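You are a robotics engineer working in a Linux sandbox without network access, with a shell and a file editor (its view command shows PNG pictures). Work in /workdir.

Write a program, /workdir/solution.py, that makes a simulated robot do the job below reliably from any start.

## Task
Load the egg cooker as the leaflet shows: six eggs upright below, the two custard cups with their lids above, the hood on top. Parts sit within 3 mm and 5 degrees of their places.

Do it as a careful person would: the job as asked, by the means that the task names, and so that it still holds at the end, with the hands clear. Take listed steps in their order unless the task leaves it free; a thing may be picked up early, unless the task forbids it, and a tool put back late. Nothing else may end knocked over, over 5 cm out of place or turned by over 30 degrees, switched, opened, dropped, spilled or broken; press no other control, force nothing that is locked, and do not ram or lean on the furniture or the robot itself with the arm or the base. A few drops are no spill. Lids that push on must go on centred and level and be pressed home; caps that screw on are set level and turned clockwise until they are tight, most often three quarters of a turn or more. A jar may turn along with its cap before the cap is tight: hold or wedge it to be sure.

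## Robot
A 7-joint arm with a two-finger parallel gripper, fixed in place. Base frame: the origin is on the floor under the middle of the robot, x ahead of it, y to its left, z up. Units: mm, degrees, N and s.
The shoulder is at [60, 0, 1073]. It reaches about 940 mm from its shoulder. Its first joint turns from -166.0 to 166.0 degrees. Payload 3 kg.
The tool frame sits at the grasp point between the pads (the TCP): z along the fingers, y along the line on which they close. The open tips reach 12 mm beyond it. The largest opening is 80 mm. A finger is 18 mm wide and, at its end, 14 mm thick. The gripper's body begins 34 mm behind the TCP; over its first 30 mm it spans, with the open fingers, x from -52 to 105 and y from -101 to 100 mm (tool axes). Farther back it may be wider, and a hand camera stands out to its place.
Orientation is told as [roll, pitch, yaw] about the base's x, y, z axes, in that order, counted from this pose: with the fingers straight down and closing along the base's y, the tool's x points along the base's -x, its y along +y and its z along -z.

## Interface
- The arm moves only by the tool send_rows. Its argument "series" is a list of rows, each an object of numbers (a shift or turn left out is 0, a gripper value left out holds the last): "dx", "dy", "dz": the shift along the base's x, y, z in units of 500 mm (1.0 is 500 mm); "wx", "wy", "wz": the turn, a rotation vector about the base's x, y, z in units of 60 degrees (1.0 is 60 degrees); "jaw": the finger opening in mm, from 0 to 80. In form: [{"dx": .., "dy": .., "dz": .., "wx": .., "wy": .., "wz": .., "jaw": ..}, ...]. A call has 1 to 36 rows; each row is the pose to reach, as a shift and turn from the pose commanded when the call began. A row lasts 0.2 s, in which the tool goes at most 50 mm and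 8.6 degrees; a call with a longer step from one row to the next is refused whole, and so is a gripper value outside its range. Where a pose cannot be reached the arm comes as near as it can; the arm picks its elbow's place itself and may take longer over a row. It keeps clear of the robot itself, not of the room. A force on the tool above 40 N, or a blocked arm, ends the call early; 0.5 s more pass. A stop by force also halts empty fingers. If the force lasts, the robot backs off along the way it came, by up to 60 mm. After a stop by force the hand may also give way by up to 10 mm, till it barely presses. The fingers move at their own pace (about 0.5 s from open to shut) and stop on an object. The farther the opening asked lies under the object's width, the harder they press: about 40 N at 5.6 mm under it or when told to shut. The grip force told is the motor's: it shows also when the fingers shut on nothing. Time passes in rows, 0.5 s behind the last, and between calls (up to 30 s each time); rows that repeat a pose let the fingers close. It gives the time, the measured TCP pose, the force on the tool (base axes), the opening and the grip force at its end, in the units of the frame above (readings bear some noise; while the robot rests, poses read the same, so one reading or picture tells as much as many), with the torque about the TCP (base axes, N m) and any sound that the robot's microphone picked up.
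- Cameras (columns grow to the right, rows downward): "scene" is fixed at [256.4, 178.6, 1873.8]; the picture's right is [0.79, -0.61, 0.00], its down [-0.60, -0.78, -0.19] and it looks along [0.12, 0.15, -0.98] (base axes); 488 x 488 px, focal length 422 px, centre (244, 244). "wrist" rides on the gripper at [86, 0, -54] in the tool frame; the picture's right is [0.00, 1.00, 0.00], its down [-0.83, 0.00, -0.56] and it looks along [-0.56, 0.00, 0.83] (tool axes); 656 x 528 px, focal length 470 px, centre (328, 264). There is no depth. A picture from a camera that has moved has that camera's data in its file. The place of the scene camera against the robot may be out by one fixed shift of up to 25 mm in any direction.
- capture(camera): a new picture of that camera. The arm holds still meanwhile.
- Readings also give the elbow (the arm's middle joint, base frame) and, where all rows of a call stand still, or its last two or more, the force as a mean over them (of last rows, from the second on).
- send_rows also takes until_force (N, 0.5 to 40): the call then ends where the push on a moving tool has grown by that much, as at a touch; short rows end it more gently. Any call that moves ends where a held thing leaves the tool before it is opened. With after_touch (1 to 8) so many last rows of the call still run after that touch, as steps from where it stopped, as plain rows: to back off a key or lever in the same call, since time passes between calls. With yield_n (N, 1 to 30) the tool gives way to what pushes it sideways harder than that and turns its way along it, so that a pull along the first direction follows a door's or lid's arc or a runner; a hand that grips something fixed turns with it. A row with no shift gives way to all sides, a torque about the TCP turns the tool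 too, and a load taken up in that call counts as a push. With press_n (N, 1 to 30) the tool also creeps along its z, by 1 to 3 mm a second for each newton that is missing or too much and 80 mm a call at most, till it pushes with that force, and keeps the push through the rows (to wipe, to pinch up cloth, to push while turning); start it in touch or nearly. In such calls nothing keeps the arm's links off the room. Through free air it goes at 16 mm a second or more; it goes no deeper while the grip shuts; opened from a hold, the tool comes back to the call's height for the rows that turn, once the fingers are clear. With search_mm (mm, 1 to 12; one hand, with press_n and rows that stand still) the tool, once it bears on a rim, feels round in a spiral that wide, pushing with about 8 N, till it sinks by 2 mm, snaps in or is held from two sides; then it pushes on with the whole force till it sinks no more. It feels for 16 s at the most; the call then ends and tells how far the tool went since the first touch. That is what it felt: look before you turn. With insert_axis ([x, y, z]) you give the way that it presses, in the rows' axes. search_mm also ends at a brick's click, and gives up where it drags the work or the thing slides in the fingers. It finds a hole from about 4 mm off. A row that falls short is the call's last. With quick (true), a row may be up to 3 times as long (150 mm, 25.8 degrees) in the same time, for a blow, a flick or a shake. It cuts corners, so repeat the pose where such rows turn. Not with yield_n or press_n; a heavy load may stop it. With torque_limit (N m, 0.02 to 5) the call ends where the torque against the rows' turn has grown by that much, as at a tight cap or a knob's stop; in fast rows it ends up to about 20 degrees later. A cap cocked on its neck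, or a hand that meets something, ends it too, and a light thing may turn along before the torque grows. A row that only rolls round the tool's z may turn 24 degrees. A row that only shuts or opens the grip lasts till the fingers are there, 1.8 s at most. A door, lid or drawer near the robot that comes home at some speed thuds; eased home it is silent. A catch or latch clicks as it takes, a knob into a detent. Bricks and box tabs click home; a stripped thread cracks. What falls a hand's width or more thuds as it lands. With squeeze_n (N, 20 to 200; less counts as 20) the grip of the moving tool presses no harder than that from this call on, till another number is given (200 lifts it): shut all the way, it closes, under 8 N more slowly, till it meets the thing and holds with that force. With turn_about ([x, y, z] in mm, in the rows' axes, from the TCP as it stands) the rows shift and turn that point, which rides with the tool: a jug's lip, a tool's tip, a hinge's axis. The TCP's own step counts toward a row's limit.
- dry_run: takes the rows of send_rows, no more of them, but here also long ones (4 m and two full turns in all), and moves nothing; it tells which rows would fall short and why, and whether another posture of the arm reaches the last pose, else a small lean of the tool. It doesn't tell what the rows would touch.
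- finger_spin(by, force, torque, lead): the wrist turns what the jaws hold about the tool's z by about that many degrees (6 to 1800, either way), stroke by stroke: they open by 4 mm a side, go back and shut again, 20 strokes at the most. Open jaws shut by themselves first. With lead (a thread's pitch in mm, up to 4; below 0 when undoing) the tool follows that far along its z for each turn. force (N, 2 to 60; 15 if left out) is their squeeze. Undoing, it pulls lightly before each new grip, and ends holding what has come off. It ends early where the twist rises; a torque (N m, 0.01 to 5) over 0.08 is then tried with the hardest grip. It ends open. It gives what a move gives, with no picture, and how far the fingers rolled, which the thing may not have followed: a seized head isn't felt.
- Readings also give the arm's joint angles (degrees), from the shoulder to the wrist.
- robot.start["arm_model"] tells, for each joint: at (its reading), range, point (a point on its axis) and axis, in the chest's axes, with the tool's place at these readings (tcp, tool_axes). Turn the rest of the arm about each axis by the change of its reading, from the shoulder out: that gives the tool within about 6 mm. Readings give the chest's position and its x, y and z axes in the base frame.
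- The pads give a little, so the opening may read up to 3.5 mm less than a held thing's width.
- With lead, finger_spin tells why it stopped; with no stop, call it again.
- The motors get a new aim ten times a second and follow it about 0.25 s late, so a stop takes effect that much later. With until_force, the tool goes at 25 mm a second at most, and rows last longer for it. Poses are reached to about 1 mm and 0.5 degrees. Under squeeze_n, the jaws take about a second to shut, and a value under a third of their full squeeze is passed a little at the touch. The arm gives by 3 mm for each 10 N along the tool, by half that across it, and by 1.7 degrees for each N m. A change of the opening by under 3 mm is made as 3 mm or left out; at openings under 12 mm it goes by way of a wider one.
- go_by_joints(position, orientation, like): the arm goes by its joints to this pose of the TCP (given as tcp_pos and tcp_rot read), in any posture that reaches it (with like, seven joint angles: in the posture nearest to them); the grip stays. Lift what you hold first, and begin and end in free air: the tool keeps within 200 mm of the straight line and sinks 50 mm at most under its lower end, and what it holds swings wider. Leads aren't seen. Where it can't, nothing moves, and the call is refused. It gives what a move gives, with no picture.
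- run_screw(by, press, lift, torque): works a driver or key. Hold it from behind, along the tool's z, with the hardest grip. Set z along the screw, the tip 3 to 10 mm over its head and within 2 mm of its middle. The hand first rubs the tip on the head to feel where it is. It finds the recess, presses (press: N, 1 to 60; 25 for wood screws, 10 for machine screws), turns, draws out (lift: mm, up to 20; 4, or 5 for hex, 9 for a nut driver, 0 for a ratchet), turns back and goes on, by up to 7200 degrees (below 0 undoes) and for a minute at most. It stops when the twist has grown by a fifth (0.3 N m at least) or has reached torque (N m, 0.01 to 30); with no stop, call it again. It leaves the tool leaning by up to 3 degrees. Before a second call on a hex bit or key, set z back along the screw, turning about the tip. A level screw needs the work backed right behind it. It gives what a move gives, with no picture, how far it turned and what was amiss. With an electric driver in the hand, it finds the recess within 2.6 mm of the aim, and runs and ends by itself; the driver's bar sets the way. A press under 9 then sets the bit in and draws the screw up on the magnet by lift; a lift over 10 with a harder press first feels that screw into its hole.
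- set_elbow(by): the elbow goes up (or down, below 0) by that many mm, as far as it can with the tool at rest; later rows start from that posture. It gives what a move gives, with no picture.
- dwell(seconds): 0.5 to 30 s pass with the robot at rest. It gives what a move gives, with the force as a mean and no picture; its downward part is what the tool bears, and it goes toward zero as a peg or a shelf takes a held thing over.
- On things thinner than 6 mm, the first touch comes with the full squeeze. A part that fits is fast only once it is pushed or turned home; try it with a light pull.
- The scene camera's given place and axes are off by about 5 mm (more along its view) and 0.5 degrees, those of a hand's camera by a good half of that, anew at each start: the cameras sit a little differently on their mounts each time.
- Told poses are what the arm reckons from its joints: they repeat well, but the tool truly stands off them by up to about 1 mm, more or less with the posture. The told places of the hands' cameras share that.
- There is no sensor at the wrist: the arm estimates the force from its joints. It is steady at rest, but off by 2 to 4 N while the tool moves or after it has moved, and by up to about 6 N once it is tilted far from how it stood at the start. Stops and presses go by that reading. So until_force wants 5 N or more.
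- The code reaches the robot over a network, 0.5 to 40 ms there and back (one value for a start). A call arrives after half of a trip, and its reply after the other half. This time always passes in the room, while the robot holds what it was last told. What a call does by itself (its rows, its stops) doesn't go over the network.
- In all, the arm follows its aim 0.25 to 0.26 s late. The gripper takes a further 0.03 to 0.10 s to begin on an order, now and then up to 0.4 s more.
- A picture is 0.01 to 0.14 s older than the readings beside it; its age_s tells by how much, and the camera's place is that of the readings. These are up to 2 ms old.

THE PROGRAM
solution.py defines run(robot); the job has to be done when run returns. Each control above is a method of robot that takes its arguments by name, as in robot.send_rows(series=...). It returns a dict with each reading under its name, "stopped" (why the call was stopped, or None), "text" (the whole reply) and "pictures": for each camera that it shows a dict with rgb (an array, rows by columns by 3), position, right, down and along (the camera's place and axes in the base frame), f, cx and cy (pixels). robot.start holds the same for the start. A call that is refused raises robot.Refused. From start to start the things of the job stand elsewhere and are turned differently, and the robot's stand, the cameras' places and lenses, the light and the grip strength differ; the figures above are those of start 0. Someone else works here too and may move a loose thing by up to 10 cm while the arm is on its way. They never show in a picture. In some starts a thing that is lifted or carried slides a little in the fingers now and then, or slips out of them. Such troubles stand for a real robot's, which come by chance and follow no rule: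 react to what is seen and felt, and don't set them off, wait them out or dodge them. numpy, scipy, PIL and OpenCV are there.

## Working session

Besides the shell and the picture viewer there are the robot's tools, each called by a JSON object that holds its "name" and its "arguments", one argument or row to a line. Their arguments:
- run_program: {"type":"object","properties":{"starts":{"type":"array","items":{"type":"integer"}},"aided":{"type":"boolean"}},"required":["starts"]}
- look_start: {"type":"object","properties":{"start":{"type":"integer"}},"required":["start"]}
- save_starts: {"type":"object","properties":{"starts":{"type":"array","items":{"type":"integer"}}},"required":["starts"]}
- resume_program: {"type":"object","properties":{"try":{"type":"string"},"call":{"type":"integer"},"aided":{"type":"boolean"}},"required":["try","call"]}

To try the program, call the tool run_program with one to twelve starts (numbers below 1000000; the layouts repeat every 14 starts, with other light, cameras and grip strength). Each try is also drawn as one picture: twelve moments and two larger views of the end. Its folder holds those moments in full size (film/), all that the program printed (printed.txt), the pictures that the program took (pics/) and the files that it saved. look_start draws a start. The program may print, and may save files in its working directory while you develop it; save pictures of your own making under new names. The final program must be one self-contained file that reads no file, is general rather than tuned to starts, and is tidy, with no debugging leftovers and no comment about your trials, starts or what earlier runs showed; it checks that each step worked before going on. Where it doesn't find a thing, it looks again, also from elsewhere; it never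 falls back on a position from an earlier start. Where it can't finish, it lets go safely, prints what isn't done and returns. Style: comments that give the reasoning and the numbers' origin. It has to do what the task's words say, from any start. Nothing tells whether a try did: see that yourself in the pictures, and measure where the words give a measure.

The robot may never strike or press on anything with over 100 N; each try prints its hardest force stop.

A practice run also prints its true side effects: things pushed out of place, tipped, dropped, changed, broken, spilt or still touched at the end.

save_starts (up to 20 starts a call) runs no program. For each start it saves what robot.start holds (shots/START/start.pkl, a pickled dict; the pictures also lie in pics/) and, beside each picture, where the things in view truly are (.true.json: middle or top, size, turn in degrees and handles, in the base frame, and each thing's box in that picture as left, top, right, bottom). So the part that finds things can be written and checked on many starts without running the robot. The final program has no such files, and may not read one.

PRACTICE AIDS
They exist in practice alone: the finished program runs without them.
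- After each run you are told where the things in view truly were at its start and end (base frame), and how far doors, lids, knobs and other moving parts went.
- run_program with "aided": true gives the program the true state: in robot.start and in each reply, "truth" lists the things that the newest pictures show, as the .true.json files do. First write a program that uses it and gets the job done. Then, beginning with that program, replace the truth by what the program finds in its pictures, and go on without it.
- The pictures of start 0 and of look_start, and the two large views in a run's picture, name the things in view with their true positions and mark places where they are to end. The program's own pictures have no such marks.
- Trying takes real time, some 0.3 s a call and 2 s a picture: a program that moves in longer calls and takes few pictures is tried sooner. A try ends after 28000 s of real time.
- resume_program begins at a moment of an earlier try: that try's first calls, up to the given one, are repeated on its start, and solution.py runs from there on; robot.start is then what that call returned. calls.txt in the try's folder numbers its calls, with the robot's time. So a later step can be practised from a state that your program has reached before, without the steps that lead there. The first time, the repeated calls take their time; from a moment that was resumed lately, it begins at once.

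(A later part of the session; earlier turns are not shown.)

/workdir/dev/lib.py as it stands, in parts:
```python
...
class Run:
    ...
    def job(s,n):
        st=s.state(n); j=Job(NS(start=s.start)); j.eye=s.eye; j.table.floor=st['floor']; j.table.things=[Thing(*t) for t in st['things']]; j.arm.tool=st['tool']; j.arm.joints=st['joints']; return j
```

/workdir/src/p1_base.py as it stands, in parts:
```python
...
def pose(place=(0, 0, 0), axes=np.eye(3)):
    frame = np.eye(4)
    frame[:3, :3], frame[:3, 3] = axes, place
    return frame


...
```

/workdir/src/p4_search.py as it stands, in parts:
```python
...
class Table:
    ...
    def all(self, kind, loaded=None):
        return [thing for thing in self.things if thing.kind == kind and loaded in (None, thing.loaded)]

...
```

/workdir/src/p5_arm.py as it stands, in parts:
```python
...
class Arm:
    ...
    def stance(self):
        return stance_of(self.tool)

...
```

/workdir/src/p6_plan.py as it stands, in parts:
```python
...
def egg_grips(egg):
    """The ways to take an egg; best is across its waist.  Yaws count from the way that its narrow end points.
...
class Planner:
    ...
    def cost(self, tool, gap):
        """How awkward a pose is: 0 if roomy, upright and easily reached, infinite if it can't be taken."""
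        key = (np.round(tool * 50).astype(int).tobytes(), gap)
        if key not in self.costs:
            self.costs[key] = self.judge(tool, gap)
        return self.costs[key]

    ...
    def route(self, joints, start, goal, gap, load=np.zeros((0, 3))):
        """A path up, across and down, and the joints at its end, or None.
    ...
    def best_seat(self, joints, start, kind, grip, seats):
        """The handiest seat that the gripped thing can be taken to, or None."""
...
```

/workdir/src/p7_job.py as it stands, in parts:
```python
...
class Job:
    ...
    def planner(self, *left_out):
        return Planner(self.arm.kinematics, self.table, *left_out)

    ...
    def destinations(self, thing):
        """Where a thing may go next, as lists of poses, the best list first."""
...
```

```bash
cd /workdir && cat > dev/r1.py <<'E'
import sys,time; sys.path.insert(0,'/workdir/dev')
from lib import *
R=Run('014_start2'); j=R.job(87); K=j.arm.kinematics
t=j.table.all('egg',False)[0]; P=j.planner(t); print(j.arm.joints,j.arm.stance)
G=egg_grips(t.pose); seats=[d for d in j.destinations(t) if d][0]
c=np.array([g.cost+P.cost(t.pose@g.tool,g.gap) for g in G]); print((c<np.inf).sum())
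for i in np.argsort(c)[:14]:
    g=G[i]; T=t.pose@g.tool; w=P.route(j.arm.joints,j.arm.tool,T,g.gap)
    print(P.stance(T)[3:],'%.1f'%c[i],'%.1f'%min(P.cost(s@g.tool,g.gap) for s in seats),w and w[1].round(), w and P.best_seat(w[1],T,'egg',g,seats) is not None)
E
python dev/r1.py
```

```text
[22.7 29.   5.3 91.4  3.  75.1 18.7] [611.2 300.8 964.9   7.8   0.   16.4]
6
[ 22.78 -12.61  -9.89] 5.3 inf [ 32.  40.  -4. 109. -28.  25.  31.] False
[ 22.78 -12.61  -9.89] 5.8 inf [ 32.  40.  -3. 109. -28.  25.  31.] False
[ 22.78 -12.61  -9.89] 6.3 inf [ 32.  40.  -4. 109. -28.  25.  31.] False
[ 22.78 -12.61  -9.89] 6.8 inf [ 32.  40.  -3. 109. -28.  25.  31.] False
[ 23.77 -12.72   0.2 ] 7.2 inf [ 30.  42.   0. 101. -20.  40.  22.] False
[ 23.77 -12.72   0.2 ] 8.2 inf [ 30.  42.   0. 101. -20.  40.  22.] False
[ 79.52 -10.26 -39.53] inf inf [ -19.   56.   49.  118.   33.   -8. -108.] False
[ 79.52 -10.26 -39.53] inf inf [ -19.   56.   49.  118.   33.   -8. -108.] False
[ 79.52 -10.26 -39.53] inf inf [ -19.   56.   49.  118.   34.   -8. -109.] False
[ 79.52 -10.26 -39.53] inf inf [ -19.   56.   49.  118.   34.   -8. -109.] False
[ 88.12   9.84 -39.51] inf inf [  -5.   48.   29.  105.   36.   34. -104.] False
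[ 88.12   9.84 -39.51] inf inf [  -5.   48.   29.  105.   36.   34. -104.] False
[ 88.12   9.84 -39.51] inf inf [  -5.   48.   29.  105.   37.   35. -105.] False
[ 88.12   9.84 -39.51] inf inf [  -5.   48.   29.  105.   37.   35. -105.] False
```

```bash
cd /workdir && ls && wc -l src/*.py dev/*.py && cat src/p1_base.py src/p2_parts.py
```

```text
__pycache__
dev
pics
runs
shots
solution.py
src
start0
view
   110 src/p1_base.py
   163 src/p2_parts.py
   279 src/p3_view.py
   222 src/p4_search.py
   179 src/p5_arm.py
   261 src/p6_plan.py
   310 src/p7_job.py
    32 dev/armlib.py
    21 dev/c1.py
    39 dev/d1.py
    27 dev/d2.py
     5 dev/d3.py
    23 dev/e1.py
    22 dev/e2.py
     6 dev/ed.py
    39 dev/exp_data.py
    20 dev/g1.py
    18 dev/h1.py
    74 dev/hook.py
    15 dev/k1.py
    12 dev/k2.py
    37 dev/lib.py
    68 dev/m1.py
    28 dev/m2.py
    54 dev/m3.py
    17 dev/m4.py
    37 dev/m5.py
    21 dev/m6.py
    25 dev/mkres.py
    14 dev/mont.py
    40 dev/p1.py
    63 dev/p2.py
     7 dev/q1.py
     9 dev/r1.py
    14 dev/res.py
    14 dev/s1.py
    17 dev/s2.py
    11 dev/show.py
     7 dev/t1.py
    24 dev/util.py
     9 dev/v1.py
  2393 total
"""Loads the egg cooker in the leaflet's order: rack, six eggs, collar, shelf, two cups, two lids, hood.

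Everything is found with the hand camera, by fitting the parts' outlines to its pictures.  Each part
is looked at just before it is gripped, measured again in the fingers just before it is set down,
and checked in its place afterwards.  Lengths are in mm and angles in degrees.
"""
import copy
import heapq
import itertools
from dataclasses import dataclass, field, replace
from functools import cached_property

import cv2
import numpy as np
from scipy.optimize import least_squares
from scipy.spatial.transform import Rotation


class Trouble(Exception):
    """A step went wrong; the caller looks again and tries anew."""


# ----------------------------------------------------------------------------------------------
# Poses (4 x 4 matrices)
# ----------------------------------------------------------------------------------------------

UP = np.array([0.0, 0.0, 1.0])
FINGERS_DOWN = np.diag([-1.0, 1.0, -1.0])  # the tool's axes at roll = pitch = yaw = 0


def pose(place=(0, 0, 0), axes=np.eye(3)):
    frame = np.eye(4)
    frame[:3, :3], frame[:3, 3] = axes, place
    return frame


def spin(vector):
    """The rotation matrix of a rotation vector."""
    return cv2.Rodrigues(np.radians(np.array(vector, float)))[0]


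def spin_of(axes):
    return Rotation.from_matrix(axes).as_rotvec(degrees=True)


def flat(x=0.0, y=0.0, z=0.0, yaw=0.0):
    return pose((x, y, z), spin((0, 0, yaw)))


def raised(frame, by):
    return flat(z=by) @ frame


def apply(frame, points):
    return np.asarray(points, float) @ frame[:3, :3].T + frame[:3, 3]


def inverse(frame):
    return pose(-frame[:3, 3] @ frame[:3, :3], frame[:3, :3].T)


def unit(vectors):
    return vectors / np.maximum(np.linalg.norm(vectors, axis=-1, keepdims=True), 1e-9)


def distance(a, b):
    return float(np.linalg.norm(a[:3, 3] - b[:3, 3]))


def angle(a, b):
    return float(np.degrees(np.arccos(np.clip(a @ b, -1, 1))))


def tilt(frame):
    return angle(frame[:3, 2], UP)


def heading(vector):
    return float(np.degrees(np.arctan2(vector[1], vector[0])))


def wrap(degrees, period=360.0):
    return (degrees + period / 2) % period - period / 2


def swing(a, b):
    """The shortest rotation that takes direction a to direction b."""
    return spin(unit(np.cross(a, b)) * angle(a, b))


def tool_at(place, yaw, pitch=0.0):
    """A tool pose.  The camera looks toward `yaw`; a positive pitch lifts the camera's side."""
    return pose(place, spin((0, 0, yaw)) @ spin((0, pitch, 0)) @ FINGERS_DOWN)


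def stance_of(tool):
    """A tool pose as [x, y, z, yaw, lean about x, lean about y], with the lean in the yawed frame.

    Paths are straight in these six numbers, so what is upright at both ends stays upright between.
    """
    turn = tool[:3, :3] @ FINGERS_DOWN
    lean = swing(UP, turn[:, 2])
    level = lean.T @ turn
    return np.r_[tool[:3, 3], heading(level[:, 0]), (spin_of(lean) @ level)[:2]]


def pose_of(stance):
    return pose(stance[:3], spin((0, 0, stance[3])) @ spin((stance[4], stance[5], 0)) @ FINGERS_DOWN)


# ----------------------------------------------------------------------------------------------
# The parts.  Each one's frame sits in the middle of its underside, with x along its long side.
# The sizes were taken off the parts with the hand camera.
# ----------------------------------------------------------------------------------------------

CAMERA_MOUNT = pose((86, 0, -54), spin(spin_of(np.array([[0, 1, 0], [-0.827, 0, -0.5623], [-0.5623, 0, 0.827]]).T)))
# A finger seen from the camera's side, as (out from the pad's face, along the tool).
FINGER_OUTLINE = ((-3, 13.5), (15.5, 13.5), (-3, -10), (28, -30), (3, -45), (28, -45))

PLATE = 4.0  # thickness of the rack and the shelf
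RACK_HOLES = [(x, y) for x in (0, -62, 62) for y in (31, -31)]  # the egg tray has the same pattern
HOLE_RADIUS = 18.0
EGG_RADIUS, EGG_WAIST, EGG_LENGTH = 21.5, 25.0, 56.0  # the waist is the widest level

TRAY_TOP = 17.0
LEAFLET_HALF, LEAFLET_HEIGHT, LEAFLET_LEAN = 210.0, 310.0, 0.36  # it leans back by so many mm for each mm up

MIDDLE = dict(cooker=55.0, rack=PLATE, shelf=PLATE, egg=EGG_WAIST, cup=36.0, lid=7.0, collar=50.0, hood=70.0,
              tray=TRAY_TOP, leaflet=0.0)


@dataclass
class Edge:
    """Points on an outline.  Each normal stands square to the line of sight and points off the material."""
    points: np.ndarray
    normals: np.ndarray
    channel: str
    smear: float = 1.5  # pixels along the outline to average over


def rectangle(half_x, half_y, corner=4.0, spacing=6.0):
    """Points on the straight stretches of a rectangle's sides, and their outward directions."""
    points, outward = [], []
    for axis, length, offset in ((0, half_x, half_y), (1, half_y, half_x)):
        along = np.linspace(corner - length, length - corner, int(2 * (length - corner) / spacing) + 1)
        for side in (-1, 1):
            normal = np.eye(3)[1 - axis] * side
            points.append(np.outer(along, np.eye(3)[axis]) + offset * normal)
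            outward.append(np.tile(normal, (len(along), 1)))
    return np.vstack(points), np.vstack(outward)


def circles(middles, radius, count):
    turns = np.arange(count) * 2 * np.pi / count
    outward = np.column_stack([np.cos(turns), np.sin(turns), np.zeros(count)])
    points = [outward * radius + (x, y, 0) for x, y in middles]
    return np.vstack(points), np.tile(outward, (len(middles), 1))


def level_edge(eye, curve, z, channel, outside=1, facing=None, smear=1.5):
    """A level curve as an edge.  `outside` is 1 if the material lies within the curve, else -1.

    `facing` keeps the stretches where the camera stands outward (True) or inward (False) of it.
    """
    points, outward = curve[0] + (0, 0, z), curve[1]
    keep = slice(None) if facing is None else (((eye - points) * outward).sum(axis=1) > 0) == facing
    points, outward = points[keep], outward[keep]
    normals = unit(np.cross(np.cross(UP, outward), eye - points)) * outside
    return Edge(points, normals, channel, smear)


def round_silhouette(eye, profile, channel, count=72):
    """The outline of a convex turned body with this (radius, height) profile."""
    sight = unit(np.array([0, 0, profile[:, 1].mean()]) - eye)
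    across = circles([(0, 0)], 1, count)[1] @ swing(UP, -sight).T
    normals = across
    for _ in range(3):
        sideways = np.hypot(normals[:, 0], normals[:, 1])
        radius, height = profile[(np.column_stack([sideways, normals[:, 2]]) @ profile.T).argmax(axis=1)].T
        points = np.column_stack([unit(normals[:, :2]) * radius[:, None], height])
        slope = ((points - eye) * across).sum(axis=1) / ((points - eye) @ sight)
        normals = unit(across - slope[:, None] * sight)
    return Edge(points, normals, channel)


def grip_silhouette(eye, half_x, half_y, foot, top, rounding):
    """The outline of a green tab or handle: a box with rounded edges."""
    middle = np.array([0, 0, (foot + top) / 2])
    half = np.array([half_x, half_y, (top - foot) / 2]) - rounding
    points, normals = [], []
    for axis, one, other in itertools.product(range(3), (-1, 1), (-1, 1)):
        first, second = np.eye(3)[axis - 1] * one, np.eye(3)[axis - 2] * other
        corner = middle + (first + second) * half
        if ((eye - corner) @ first) * ((eye - corner) @ second) < 0 and half[axis] > 4 and (first + second)[2] >= 0:
            line = corner + np.outer(np.linspace(-0.85, 0.85, int(half[axis] / 1.5)) * half[axis], np.eye(3)[axis])
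            normal = unit(np.cross(np.eye(3)[axis], eye - corner))
            normal *= np.sign(normal @ (first + second))
            points.append(line + rounding * normal)
            normals.append(np.tile(normal, (len(line), 1)))
    return Edge(np.vstack(points + [np.zeros((0, 3))]), np.vstack(normals + [np.zeros((0, 3))]), "green")


def plate_edges(eye, curve, outside):
    """The top edge of a plate, left out where the plate's side shows next to it and blurs it."""
    edge = level_edge(eye, curve, PLATE, "white", outside)
    sight = eye - edge.points
    side_shown = PLATE * outside * (sight * curve[1]).sum(axis=1) / (sight ** 2).sum(axis=1)
    keep = side_shown < 0.002  # about a pixel
    return Edge(edge.points[keep], edge.normals[keep], "white")


def egg_profile():
    """Two half ellipsoids that meet at the waist; the longer one is the narrow end."""
    turns = np.linspace(0, np.pi, 361)
    half_length = np.where(turns < np.pi / 2, EGG_WAIST, EGG_LENGTH - EGG_WAIST)
    return np.column_stack([EGG_RADIUS * np.sin(turns), EGG_WAIST - half_length * np.cos(turns)])


EGG_PROFILE = egg_profile()
CUP_PROFILE = np.array([(22.0, 0.0), (26.0, 10.0), (28.0, 40.0)])
LID_PROFILE = np.array([(28.5, 6.2), (28.5, 8.4)])


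def cooker_outline(eye):
    return [level_edge(eye, rectangle(102, 70, 14), 52, "green", -1, facing=False),
            level_edge(eye, rectangle(107, 75, 14), 60, "green", facing=False),
            level_edge(eye, rectangle(107, 75, 14), 52, "green", facing=True)]


def rack_outline(eye):
    return [plate_edges(eye, rectangle(95, 63), 1), plate_edges(eye, circles(RACK_HOLES, HOLE_RADIUS, 20), -1),
            grip_silhouette(eye, 14, 3, PLATE, 42, 1.5)]


def shelf_outline(eye):
    vents = [(x, y) for x in (-80, -26, 26, 80) for y in (-44, 44)]
    return [plate_edges(eye, rectangle(97, 65), 1), plate_edges(eye, circles(vents, 5, 10), -1),
            grip_silhouette(eye, 14, 3, PLATE, 36, 1.5)]


def collar_outline(eye):
    """A wall 3 mm thick and 63 high, with a ledge 6 mm wide round its inside from 49 to 52 mm."""
    edges = ((0, 63, 1, False), (3, 52, 1, False), (9, 49, -1, False), (3, 0, -1, False),
             (9, 52, -1, True), (3, 49, 1, True), (0, 0, 1, True))
    return [level_edge(eye, rectangle(101 - inset, 69 - inset, 14, 9), z, "glass", outside, facing, 6)
            for inset, z, outside, facing in edges]


def hood_outline(eye):
    return [level_edge(eye, rectangle(97, 65, 14), 68.5, "glass", smear=6), grip_silhouette(eye, 25, 6, 70.5, 91, 1.5)]


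def leaflet_outline(eye):
    """Its foot, and the lower part of its sides, where the table is behind them."""
    foot = np.outer(np.linspace(-0.95, 0.95, 30), (LEAFLET_HALF, 0, 0))
    edges = [level_edge(eye, (foot, np.tile((0.0, -1.0, 0.0), (len(foot), 1))), 0, "white")]
    rising = np.array([0, LEAFLET_LEAN, 1])
    for side in (-1, 1):
        points = np.outer(np.linspace(5, 80, 15), rising) + (side * LEAFLET_HALF, 0, 0)
        edges.append(Edge(points, side * unit(np.cross(rising, eye - points)), "white"))
    return edges


OUTLINES = dict(
    cooker=cooker_outline, rack=rack_outline, shelf=shelf_outline, collar=collar_outline, hood=hood_outline,
    egg=lambda eye: [round_silhouette(eye, EGG_PROFILE, "shell", 96)],
    cup=lambda eye: [round_silhouette(eye, CUP_PROFILE, "blue")],
    lid=lambda eye: [round_silhouette(eye, LID_PROFILE, "blue")],
    tray=lambda eye: [level_edge(eye, circles(RACK_HOLES, HOLE_RADIUS, 20), TRAY_TOP, "dark")],
    leaflet=leaflet_outline,
)
```

```bash
cd /workdir && cat src/p3_view.py src/p4_search.py
```

```text
# ----------------------------------------------------------------------------------------------
# Pictures, and fitting outlines to them
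# ----------------------------------------------------------------------------------------------

@dataclass
class Eye:
    """What all pictures of the hand camera share: the error of its mount and its colour cast."""
    fix: np.ndarray = field(default_factory=pose)
    cast: np.ndarray = field(default_factory=lambda: np.zeros(3))  # in warmth, hue and light

    def balance(self, views):
        """Takes the cast from the wooden table top, by far the largest warm thing in view."""
        colours = np.vstack([np.dstack(view.logs)[::6, ::6].reshape(-1, 3) for view in views])
        warm = np.percentile(colours[:, 0], 95)
        wood = (np.abs(colours[:, 0] - warm + 0.05) < 0.13) & (np.abs(colours[:, 1]) < 0.1)
        self.cast = np.median(colours[wood], axis=0) - (0.5, 0, 0)


class View:
    """One picture, with its colours split into channels that each make one material stand out.

    The channels are logarithms of colour ratios, so shade and exposure drop out of them.  Against
    white plastic, wood and egg shell have a warmth of 0.5, custard 0.9 and the blue glaze -0.65.
    The hue is what is left of green once warmth is taken out: 0 for white, grey and wood, 0.45 for
    the green plastic, 0.23 for custard and -0.04 for egg shell.
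    """

    def __init__(self, picture, tool, gap, eye):
        # The camera's place is taken from the tool's reading, so that seeing and moving share its error.
        axes = np.column_stack([picture["right"], picture["down"], picture["along"]])
        self.told = pose((tool @ CAMERA_MOUNT)[:3, 3], spin(spin_of(axes)))
        self.gap, self.eye = gap, eye
        self.cooker = None  # its pose, once it is known
        self.focal = picture["f"]
        self.middle = np.array([picture["cx"], picture["cy"]]) - 0.5
        self.rgb = cv2.GaussianBlur(picture["rgb"].astype(np.float32), (0, 0), 0.6)
        self.size = np.array(self.rgb.shape[1::-1])

    def riding(self):
        """The same picture in the tool's frame, for things that are held."""
        other = copy.copy(self)
        other.told, other.cooker = CAMERA_MOUNT, None
        return other

    @property
    def camera(self):
        return self.told @ self.eye.fix

    def project(self, points, camera=None):
        """Pixels and depths."""
        local = apply(inverse(self.camera if camera is None else camera), points)
        depth = np.maximum(local[..., 2], 1e-3)
        return local[..., :2] / depth[..., None] * self.focal + self.middle, depth

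    def on_level(self, pixels, z):
        """Where the rays through these pixels meet the height z."""
        pixels = (np.asarray(pixels, float) - self.middle) / self.focal
        rays = np.concatenate([pixels, np.ones_like(pixels[..., :1])], axis=-1) @ self.camera[:3, :3].T
        return self.camera[:3, 3] + rays * (z - self.camera[2, 3]) / np.minimum(rays[..., 2:], -1e-3)

    def sample(self, image, pixels):
        pixels = np.asarray(pixels, np.float32)
        grid = pixels.reshape(-1, pixels.shape[-2], 2)
        return cv2.remap(image, grid, None, cv2.INTER_LINEAR).reshape(pixels.shape[:-1] + image.shape[2:])

    def shows(self, points):
        """Which of these points lie in the picture and not behind a finger."""
        pixels, _ = self.project(np.atleast_2d(points))
        return self.sample(self.open, np.clip(pixels, -1, self.size)) > 0.99

    @cached_property
    def open(self):
        """1 where the picture shows the room, 0 on the fingers and on the picture's border."""
        mask = np.zeros(self.rgb.shape[:2], np.uint8)
        mask[3:-3, 3:-3] = 1
        for side in (-1, 1):
            corners = [(x, side * (self.gap / 2 + y), z) for x in (-11, 11) for y, z in FINGER_OUTLINE]
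            pixels, _ = self.project(corners, CAMERA_MOUNT @ self.eye.fix)
            cv2.fillConvexPoly(mask, cv2.convexHull(pixels.astype(np.int32)), 0)
        return mask.astype(np.float32)

    @cached_property
    def logs(self):
        red, green, blue = np.log(self.rgb + 2).transpose(2, 0, 1)
        return red - blue, green - red + 0.42 * (red - blue), np.log(self.rgb.mean(axis=2) + 2)

    @property
    def warmth(self):
        return self.logs[0] - np.float32(self.eye.cast[0])

    @property
    def hue(self):
        return self.logs[1] - np.float32(self.eye.cast[1])

    @property
    def light(self):
        """0 on the table top, about -0.7 on the board and 0.6 on white plastic."""
        return self.logs[2] - np.float32(self.eye.cast[2])

    # Each of the following rises by about 1 from the surroundings to the material named.

    @cached_property
    def white(self):
        return np.clip(np.minimum((0.45 - self.warmth) / 0.25, (self.light + 0.45) / 0.7), 0, 1)

    @cached_property
    def dark(self):
        return -cv2.GaussianBlur(self.light, (0, 0), 0.6) / 0.35

    @cached_property
    def socket(self):
        """The tray's holes, which are darker than the board, or eggs in their place."""
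        return np.maximum(self.shell, np.clip((-0.72 - self.light) / 0.22, 0, 1))

    @cached_property
    def green(self):
        return np.clip((self.hue - 0.6 * np.maximum(self.warmth - 0.5, 0)) / 0.4, 0, 1.2)

    @cached_property
    def blue(self):
        return np.clip(-self.warmth / 0.45, -0.15, 1)

    @cached_property
    def custard(self):
        return np.clip(np.minimum(self.warmth / 0.7, self.hue / 0.15), 0, 1)

    @cached_property
    def shell(self):
        """Wood in the shade has nearly the egg's hue, but it is darker and less warm.

        Within the cooker's rim there is no wood, but the green tab tints the eggs, so more hue is allowed there.
        """
        redness = 0.04 * np.clip(self.light, -0.4, 0.4) + 0.08 * (self.warmth - 0.5) - self.hue
        if self.cooker is not None:
            pixels, depth = self.project(apply(self.cooker, rectangle(104, 72)[0] + (0, 0, 60)))
            if depth.min() > 10:
                redness += 0.1 * cv2.fillConvexPoly(np.zeros_like(redness), cv2.convexHull(pixels.astype(np.int32)), 1)
        return np.clip(np.minimum(self.warmth / 0.4, (cv2.GaussianBlur(redness, (0, 0), 1.0) - 0.005) / 0.03), 0, 1)

    @cached_property
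    def glass(self):
        """The clear parts grey the wood behind them, add a trace of green to the board, and cool what is white."""
        on_wood = np.clip(self.warmth / 0.3, 0, 1)
        coolest = np.where(self.light > 0, np.float32(-0.15), np.float32(0.1))
        return (1 - on_wood) * self.hue / 0.03 - np.maximum(self.warmth, coolest) / 0.12

    @cached_property
    def streak(self):
        """Narrow bands of more glass than beside them, such as the collar's ledge."""
        glass = cv2.GaussianBlur(self.glass, (0, 0), 1.0)
        width = 15
        disc = cv2.getStructuringElement(cv2.MORPH_ELLIPSE, (width, width))
        plain = cv2.erode(((self.warmth > -0.15) & (self.hue < 0.09)).astype(np.float32), np.ones((7, 7)))
        return np.clip(cv2.morphologyEx(glass, cv2.MORPH_TOPHAT, disc), 0, 1) * plain


@dataclass
class Marks:
    """The edges found in one picture: for each, a point of the part and its line in the picture."""
    points: np.ndarray
    lines: np.ndarray  # (a, b, c): a camera point (x, y, z) is (a x + b y) / z + c pixels off the line
    weights: np.ndarray
    sought: int

    def misses(self, part_in_camera):
        local = apply(part_in_camera, self.points)
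        return (self.lines * local).sum(axis=1) / local[:, 2]


def find_edges(view, edge, frame, reach):
    """Searches across one outline of a part, up to `reach` mm either way, for a drop in its channel."""
    points = apply(frame, edge.points)
    shown = view.shows(points)
    pixels, depth = view.project(points[shown])
    if not len(pixels):
        return Marks(np.zeros((0, 3)), np.zeros((0, 3)), np.zeros(0), 0)
    across = unit((edge.normals[shown] @ frame[:3, :3].T @ view.camera[:3, :3])[:, :2])
    span = float(np.clip(reach * view.focal / np.median(depth), 2.0, 45.0))
    offsets = np.arange(-np.ceil(span) - 4, np.ceil(span) + 4.1, 0.5)
    spots = pixels[:, None] + offsets[:, None] * across[:, None]
    along = across[:, None, ::-1] * (1, -1)

    def drops(image):
        """The fall over 3 pixels, which spans the blur of the softest lens."""
        profile = np.mean([view.sample(image, spots + shift * along)
                           for shift in np.arange(-edge.smear, edge.smear + 0.1, 1.5)], axis=0)
        return profile[:, :-6] - profile[:, 6:]

    free = view.sample(view.open, spots) > 0.99
    drop, offsets = drops(getattr(view, edge.channel)), offsets[3:-3]
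    peak = (drop[:, 5:-5] >= np.maximum(drop[:, 4:-6], drop[:, 6:-4])) & free[:, 4:-12] & free[:, 12:-4]
    merit = np.where(peak, np.minimum(drop[:, 5:-5], 0.8) * np.exp(-0.5 * (offsets[5:-5] / span) ** 2), 0)
    each, best = np.arange(len(pixels)), merit.argmax(axis=1) + 5
    strength = drop[each, best] * (merit.max(axis=1) > 0)
    if edge.channel != "glass":
        # Colour ratios put an edge too far toward its darker side, so it is placed by the colours themselves.
        colours = drops(view.rgb)
        drop = (colours * unit(colours[each, best])[:, None]).sum(axis=2)
        best = best - 4 + drop[each[:, None], best[:, None] + np.arange(-4, 5)].argmax(axis=1)
    before, here, after = (drop[each, best + step] for step in (-1, 0, 1))
    offset = offsets[best] + 0.25 * np.clip((after - before) / np.maximum(2 * here - before - after, 1e-3), -1, 1)
    found = pixels + offset[:, None] * across
    lines = np.column_stack([view.focal * across, ((view.middle - found) * across).sum(axis=1)])
    good = strength > 0.18
    return Marks(edge.points[shown][good], lines[good], np.minimum(strength[good] / 0.6, 1), len(pixels))


def measure(view, kind, frame, reach):
    eye = apply(inverse(frame), view.camera[:3, 3])
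    parts = [find_edges(view, edge, frame, reach) for edge in OUTLINES[kind](eye) if len(edge.points)]
    return Marks(*(np.concatenate([getattr(part, name) for part in parts]) for name in ("points", "lines", "weights")),
                 sum(part.sought for part in parts))


@dataclass
class Fit:
    pose: np.ndarray
    agree: np.ndarray  # per view: how many points of the outline have a clear edge within a pixel or so
    sought: np.ndarray  # per view: how many are in the picture

    @property
    def score(self):
        return self.agree.sum() / max(self.sought.sum(), 25)


def fit_together(kinds, guesses, views, reach, doubt, calibrate=False):
    """The poses that lay the parts' outlines on the pictures' edges, by robust least squares.

    `reach` is how far off the guesses may be, and `doubt` how firmly they are held where the
    pictures say little: mm along, then degrees about, the axes of the frame that the views are in.
    Each view may slip by 0.3 mm, as the arm's told pose errs a little differently from place to
    place.  With `calibrate`, the camera's mount is corrected too; it is told to some 4 mm and 0.4 degrees.
    """
    def offset(frame, guess, pivot):
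        return np.r_[apply(frame, pivot) - apply(guess, pivot), np.radians(spin_of(frame[:3, :3] @ guess[:3, :3].T))]

    eye, frames = views[0].eye, list(guesses)
    pivots = [(0, 0, MIDDLE[kind]) for kind in kinds]
    slips = np.zeros((len(views), 3))
    stiffness = 1 / np.r_[np.full(3, 4.0), np.radians(np.full(3, 0.4)), np.full(slips.size, 0.3),
                          np.tile(np.r_[doubt[:3], np.radians(doubt[3:])], len(kinds))] ** 2
    first_part = 6 + slips.size
    free = slice(0 if calibrate else 6, None)
    for span in [reach, *(span for span in (12.0, 8.0, 5.0, 3.0, 2.0) if span <= reach), 1.2, 1.2]:
        found = [[measure(view, kind, frame, span) for view in views] for kind, frame in zip(kinds, frames)]
        agree = np.zeros((len(kinds), len(views)))
        for _ in range(4):
            drift = np.r_[offset(eye.fix, pose(), (0, 0, 0)), slips.ravel(), *map(offset, frames, guesses, pivots)]
            system, pull = np.diag(stiffness), -stiffness * drift
            for part, index in np.ndindex(agree.shape):
                camera, marks = views[index].camera, found[part][index]
                points = apply(frames[part], marks.points)
                local = apply(inverse(camera), points) + slips[index]
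                slope = marks.lines / local[:, 2:]
                miss = (slope * local).sum(axis=1)
                shift = slope @ camera[:3, :3].T
                rows = np.hstack([-slope, np.cross(slope, local), slope,
                                  shift, np.cross(points - apply(frames[part], pivots[part]), shift)])
                pixel = views[index].focal / local[:, 2]  # pixels to the mm
                weights = marks.weights / (1 + (miss / np.maximum(0.3 * span * pixel, 0.6)) ** 2) ** 2
                columns = np.r_[0:6, 6 + 3 * index + np.arange(3), first_part + 6 * part + np.arange(6)]
                system[np.ix_(columns, columns)] += rows.T @ (rows * weights[:, None])
                pull[columns] -= rows.T @ (weights * miss)
                agree[part, index] = marks.weights @ np.exp(-0.5 * (miss / np.maximum(0.35 * pixel, 0.7)) ** 2)
            change = np.zeros(len(pull))
            change[free] = np.linalg.solve(system[free, free], pull[free])
            eye.fix = eye.fix @ pose(change[:3], spin(np.degrees(change[3:6])))
            slips += change[6:first_part].reshape(-1, 3)
            for part, step in enumerate(change[first_part:].reshape(-1, 6)):
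                middle, turn = apply(frames[part], pivots[part]), spin(np.degrees(step[3:]))
                frames[part] = pose(middle + step[:3] - turn @ middle, turn) @ frames[part]
    return [Fit(frame, counts, np.array([marks.sought for marks in each]))
            for frame, counts, each in zip(frames, agree, found)]


def fit(kind, guess, views, reach, doubt):
    return fit_together([kind], [guess], views, reach, doubt)[0]


# ----------------------------------------------------------------------------------------------
# Finding things: a stencil is slid over a plan view, and its best places are tried by a fit
# ----------------------------------------------------------------------------------------------

CELL = 3.0  # mm to a cell of a plan view


def beyond_box(x, y, half_x, half_y):
    """How far points lie outside a rectangle (below 0 inside it)."""
    return np.maximum(np.abs(x) - half_x, np.abs(y) - half_y)


def from_holes(x, y):
    return np.min([np.hypot(x - hole_x, y - hole_y) for hole_x, hole_y in RACK_HOLES], axis=0)


def band(offset, width, margin):
    """Material where `offset` is within `width` of 0, and none for `margin` farther on both sides."""
    return np.abs(offset) < width, np.abs(offset) < width + margin


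def patch(offset, margin):
    """Material where `offset` is below 0, and none for `margin` round it."""
    return offset < 0, offset < margin


def leaflet_corners(x, y):
    """The two corners of its foot; a straight edge alone could be the table's."""
    return beyond_box(x, y - 10, LEAFLET_HALF, 10) < 0, beyond_box(np.abs(x) - LEAFLET_HALF + 20, y - 4, 60, 16) < 0


@dataclass
class Stencil:
    channel: str
    height: float  # of the feature, over the thing's underside
    shape: callable  # (x, y) -> where the channel is high, and where it counts at all
    radius: float
    period: float  # the turn after which it looks the same; 0 if it is round
    least: float  # contrast that is worth a fit


STENCILS = dict(
    cooker=Stencil("green", 58, lambda x, y: band(beyond_box(x, y, 104.5, 72.5), 4, 8), 150, 180, 0.2),
    rack=Stencil("white", PLATE, lambda x, y: patch(np.maximum(beyond_box(x, y, 95, 63), HOLE_RADIUS - from_holes(x, y)), 18),
                 140, 180, 0.4),
    shelf=Stencil("white", PLATE, lambda x, y: patch(beyond_box(x, y, 97, 65), 8), 135, 180, 0.4),
    hood=Stencil("green", 82, lambda x, y: patch(beyond_box(x, y, 26, 8), 14), 48, 180, 0.4),
    leaflet=Stencil("white", 0, leaflet_corners, 255, 360, 0.3),
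    tray=Stencil("socket", 22, lambda x, y: patch(from_holes(x, y) - HOLE_RADIUS, 14), 105, 180, 0.35),
    cup=Stencil("custard", 34, lambda x, y: patch(np.hypot(x, y) - 22, 12), 36, 0, 0.3),
    lid=Stencil("blue", 6, lambda x, y: patch(np.hypot(x, y) - 27, 9), 39, 0, 0.2),
    egg=Stencil("shell", 24, lambda x, y: patch(np.hypot(x, y) - 21, 14), 36, 0, 0.25),
    collar=Stencil("streak", 51, lambda x, y: band(beyond_box(x, y, 95, 63), 4, 8), 140, 180, 0.1),
)


def plan_view(views, channel, z):
    """A channel laid out on the level z, as a mean over the views, and the place of its first cell."""
    spots = np.vstack([view.on_level([(0, 0), view.size * (1, 0), view.size * (0, 1), view.size], z) for view in views])
    places = np.array([view.camera[:3, 3] for view in views])
    low = np.maximum(spots.min(axis=0), places.min(axis=0) - 600)
    high = np.minimum(spots.max(axis=0), places.max(axis=0) + 600)
    points = np.dstack(np.meshgrid(np.arange(low[0], high[0], CELL), np.arange(low[1], high[1], CELL), z))
    total, weight = 0, 1e-6
    for view in views:
        pixels, depth = view.project(points)
        pixels = np.clip(pixels, -2, view.size + 1)
        steepness = unit(view.camera[:3, 3] - points)[..., 2]
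        share = view.sample(view.open, pixels) * steepness ** 6
        total += share * view.sample(cv2.GaussianBlur(getattr(view, channel), (0, 0), 1.0), pixels)
        weight += share
    return np.where(weight > 0.01, total / weight, np.nan).astype(np.float32), points[0, 0]


def mean_under(plan, mask):
    return cv2.filter2D(plan, -1, mask / mask.sum(), borderType=cv2.BORDER_REPLICATE)


def likely_places(kind, views, floor, most):
    """The best few places for a thing that stands at the height `floor`."""
    stencil = STENCILS[kind]
    plan, corner = plan_view(views, stencil.channel, floor + stencil.height)
    low, high = np.nan_to_num(plan, nan=0.25), np.nan_to_num(plan, nan=0.6)  # what is unseen speaks against a place
    cells = np.ceil(stencil.radius / CELL)
    x, y = np.meshgrid(*[np.arange(-cells, cells + 1) * CELL] * 2)
    yaws = np.arange(0, stencil.period, 4.0) if stencil.period else np.zeros(1)
    best, best_yaw = np.zeros_like(low), np.zeros_like(low)
    for yaw in yaws:
        cos, sin = np.cos(np.radians(yaw)), np.sin(np.radians(yaw))
        inside, counts = stencil.shape(cos * x + sin * y, cos * y - sin * x)
        contrast = mean_under(low, counts & inside) - mean_under(high, counts & ~inside)
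        best_yaw[contrast > best] = yaw
        best = np.maximum(best, contrast)
    for _ in range(most):
        _, contrast, _, (column, row) = cv2.minMaxLoc(best)
        if contrast < stencil.least:
            return
        yield flat(corner[0] + column * CELL, corner[1] + row * CELL, floor, best_yaw[row, column])
        cv2.circle(best, (column, row), int(30 / CELL), 0, -1)


def middle(kind, frame):
    return apply(frame, (0, 0, MIDDLE[kind]))


def egg_at(waist, toward, tipped):
    """An egg whose narrow end is tipped from upright toward a heading."""
    return pose(waist, spin((0, 0, toward)) @ spin((0, tipped, 0))) @ flat(z=-EGG_WAIST)


# How far each thing may lean where it stands: the board's edge is a step of 8 mm.
LEANS = dict(cooker=0.3, tray=0.1, leaflet=0.1, rack=2, shelf=2, collar=3, hood=3, cup=5, lid=15, egg=30)


def locate(kind, guess, views, reach):
    """The best fit near a guess, from the views that show that place."""
    views = [view for view in views if view.shows(middle(kind, guess))[0]]
    if not views:
        return Fit(guess, np.zeros(1), np.zeros(1))
    doubt = (reach, reach, reach / 2, LEANS[kind], LEANS[kind], 30 if kind == "egg" else 5)
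    best = fit(kind, guess, views, reach, doubt)
    if kind == "egg":
        # It may stand or lie any way, and its ends differ little; it takes clear evidence to change its attitude.
        waist = middle(kind, best.pose)
        for other in [egg_at(waist, 0, 0), *(egg_at(waist, toward, 90) for toward in (0, 60, 120)), None]:
            other = best.pose @ pose((0, 0, EGG_LENGTH), spin((180, 0, 0))) if other is None else other
            rival = fit(kind, other, views, 5.0, doubt)
            best = rival if rival.score > best.score + 0.03 else best
        best.pose = egg_at(middle(kind, best.pose), heading(best.pose[:3, 2]), tilt(best.pose))
    return best


@dataclass(eq=False)
class Thing:
    kind: str
    pose: np.ndarray
    loaded: bool = False  # seen in its place in the cooker
    setbacks: int = 0  # how often handling it has failed

    @property
    def middle(self):
        return middle(self.kind, self.pose)


# What is to be found, in the order of search, and the share of an outline that must show to believe it.
COUNTS = dict(cooker=1, leaflet=1, rack=1, shelf=1, hood=1, tray=1, cup=2, lid=2, egg=6, collar=1)
LEAST_SCORE = dict(cooker=0.5, leaflet=0.45, rack=0.6, shelf=0.6, hood=0.35, tray=0.0, cup=0.4, lid=0.45, egg=0.35, collar=0.35)
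SMALL = ("egg", "cup", "lid")


class Table:
    """What is known of the things on the table."""

    def __init__(self):
        self.things = []
        self.floor = 748.0  # the board's top; a first guess, till the cooker has been measured

    def all(self, kind, loaded=None):
        return [thing for thing in self.things if thing.kind == kind and loaded in (None, thing.loaded)]

    def one(self, kind):
        return self.all(kind)[0]

    def missing(self):
        return [kind for kind, count in COUNTS.items() if len(self.all(kind)) < count]

    def taken(self, kind, frame, others):
        """Whether another thing is where this one would be; that also rules out the leaflet's drawings."""
        spot = middle(kind, frame)
        for other in others:
            x, y, _ = apply(inverse(other.pose), spot)
            if other.kind == "leaflet":
                inside = y > 0 and abs(x) < LEAFLET_HALF + 0.3 * y
            elif other.kind in SMALL:
                inside = kind in SMALL and np.linalg.norm(spot - other.middle) < (36 if kind == other.kind else 24)
            else:
                inside = beyond_box(x, y, 95, 63) < (20 if kind not in SMALL else -np.inf)
            if inside:
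                return True
        return False

    def update(self, views, kinds=tuple(COUNTS), floor=None):
        """Refits the loose things in view, and searches for those that are missing or not where they were.

        Returns the things that the views confirm.
        """
        seen, doubtful = [], []
        for thing in self.things:
            if thing.loaded or thing.kind not in kinds:
                continue
            result = locate(thing.kind, thing.pose, views, 5.0)
            if result.score > max(LEAST_SCORE[thing.kind], 0.25):
                thing.pose = result.pose
                seen.append(thing)
            elif thing.kind != "tray" and any(view.shows(thing.middle)[0] for view in views):
                doubtful.append(thing)
        for kind in kinds:
            stale = [thing for thing in doubtful if thing.kind == kind]
            if not stale and kind not in self.missing():
                continue
            for guess in likely_places(kind, views, floor or self.floor, COUNTS[kind] + 5):
                settled = [thing for thing in self.things if thing not in stale]
                if sum(thing.kind == kind for thing in settled) == COUNTS[kind]:
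                    break
                if self.taken(kind, guess, settled):
                    continue
                result = locate(kind, guess, views, 10.0)
                if result.score < LEAST_SCORE[kind] or self.taken(kind, result.pose, settled):
                    continue
                # Things are moved by 10 cm at most, so a stale one nearby is this one.
                near = sorted((thing for thing in stale if distance(thing.pose, result.pose) < 140),
                              key=lambda thing: distance(thing.pose, result.pose))
                if near:
                    near[0].pose = result.pose
                    stale.remove(near[0])
                    seen.append(near[0])
                elif kind in self.missing():
                    self.things.append(Thing(kind, result.pose))
                    seen.append(self.things[-1])
        return seen
```

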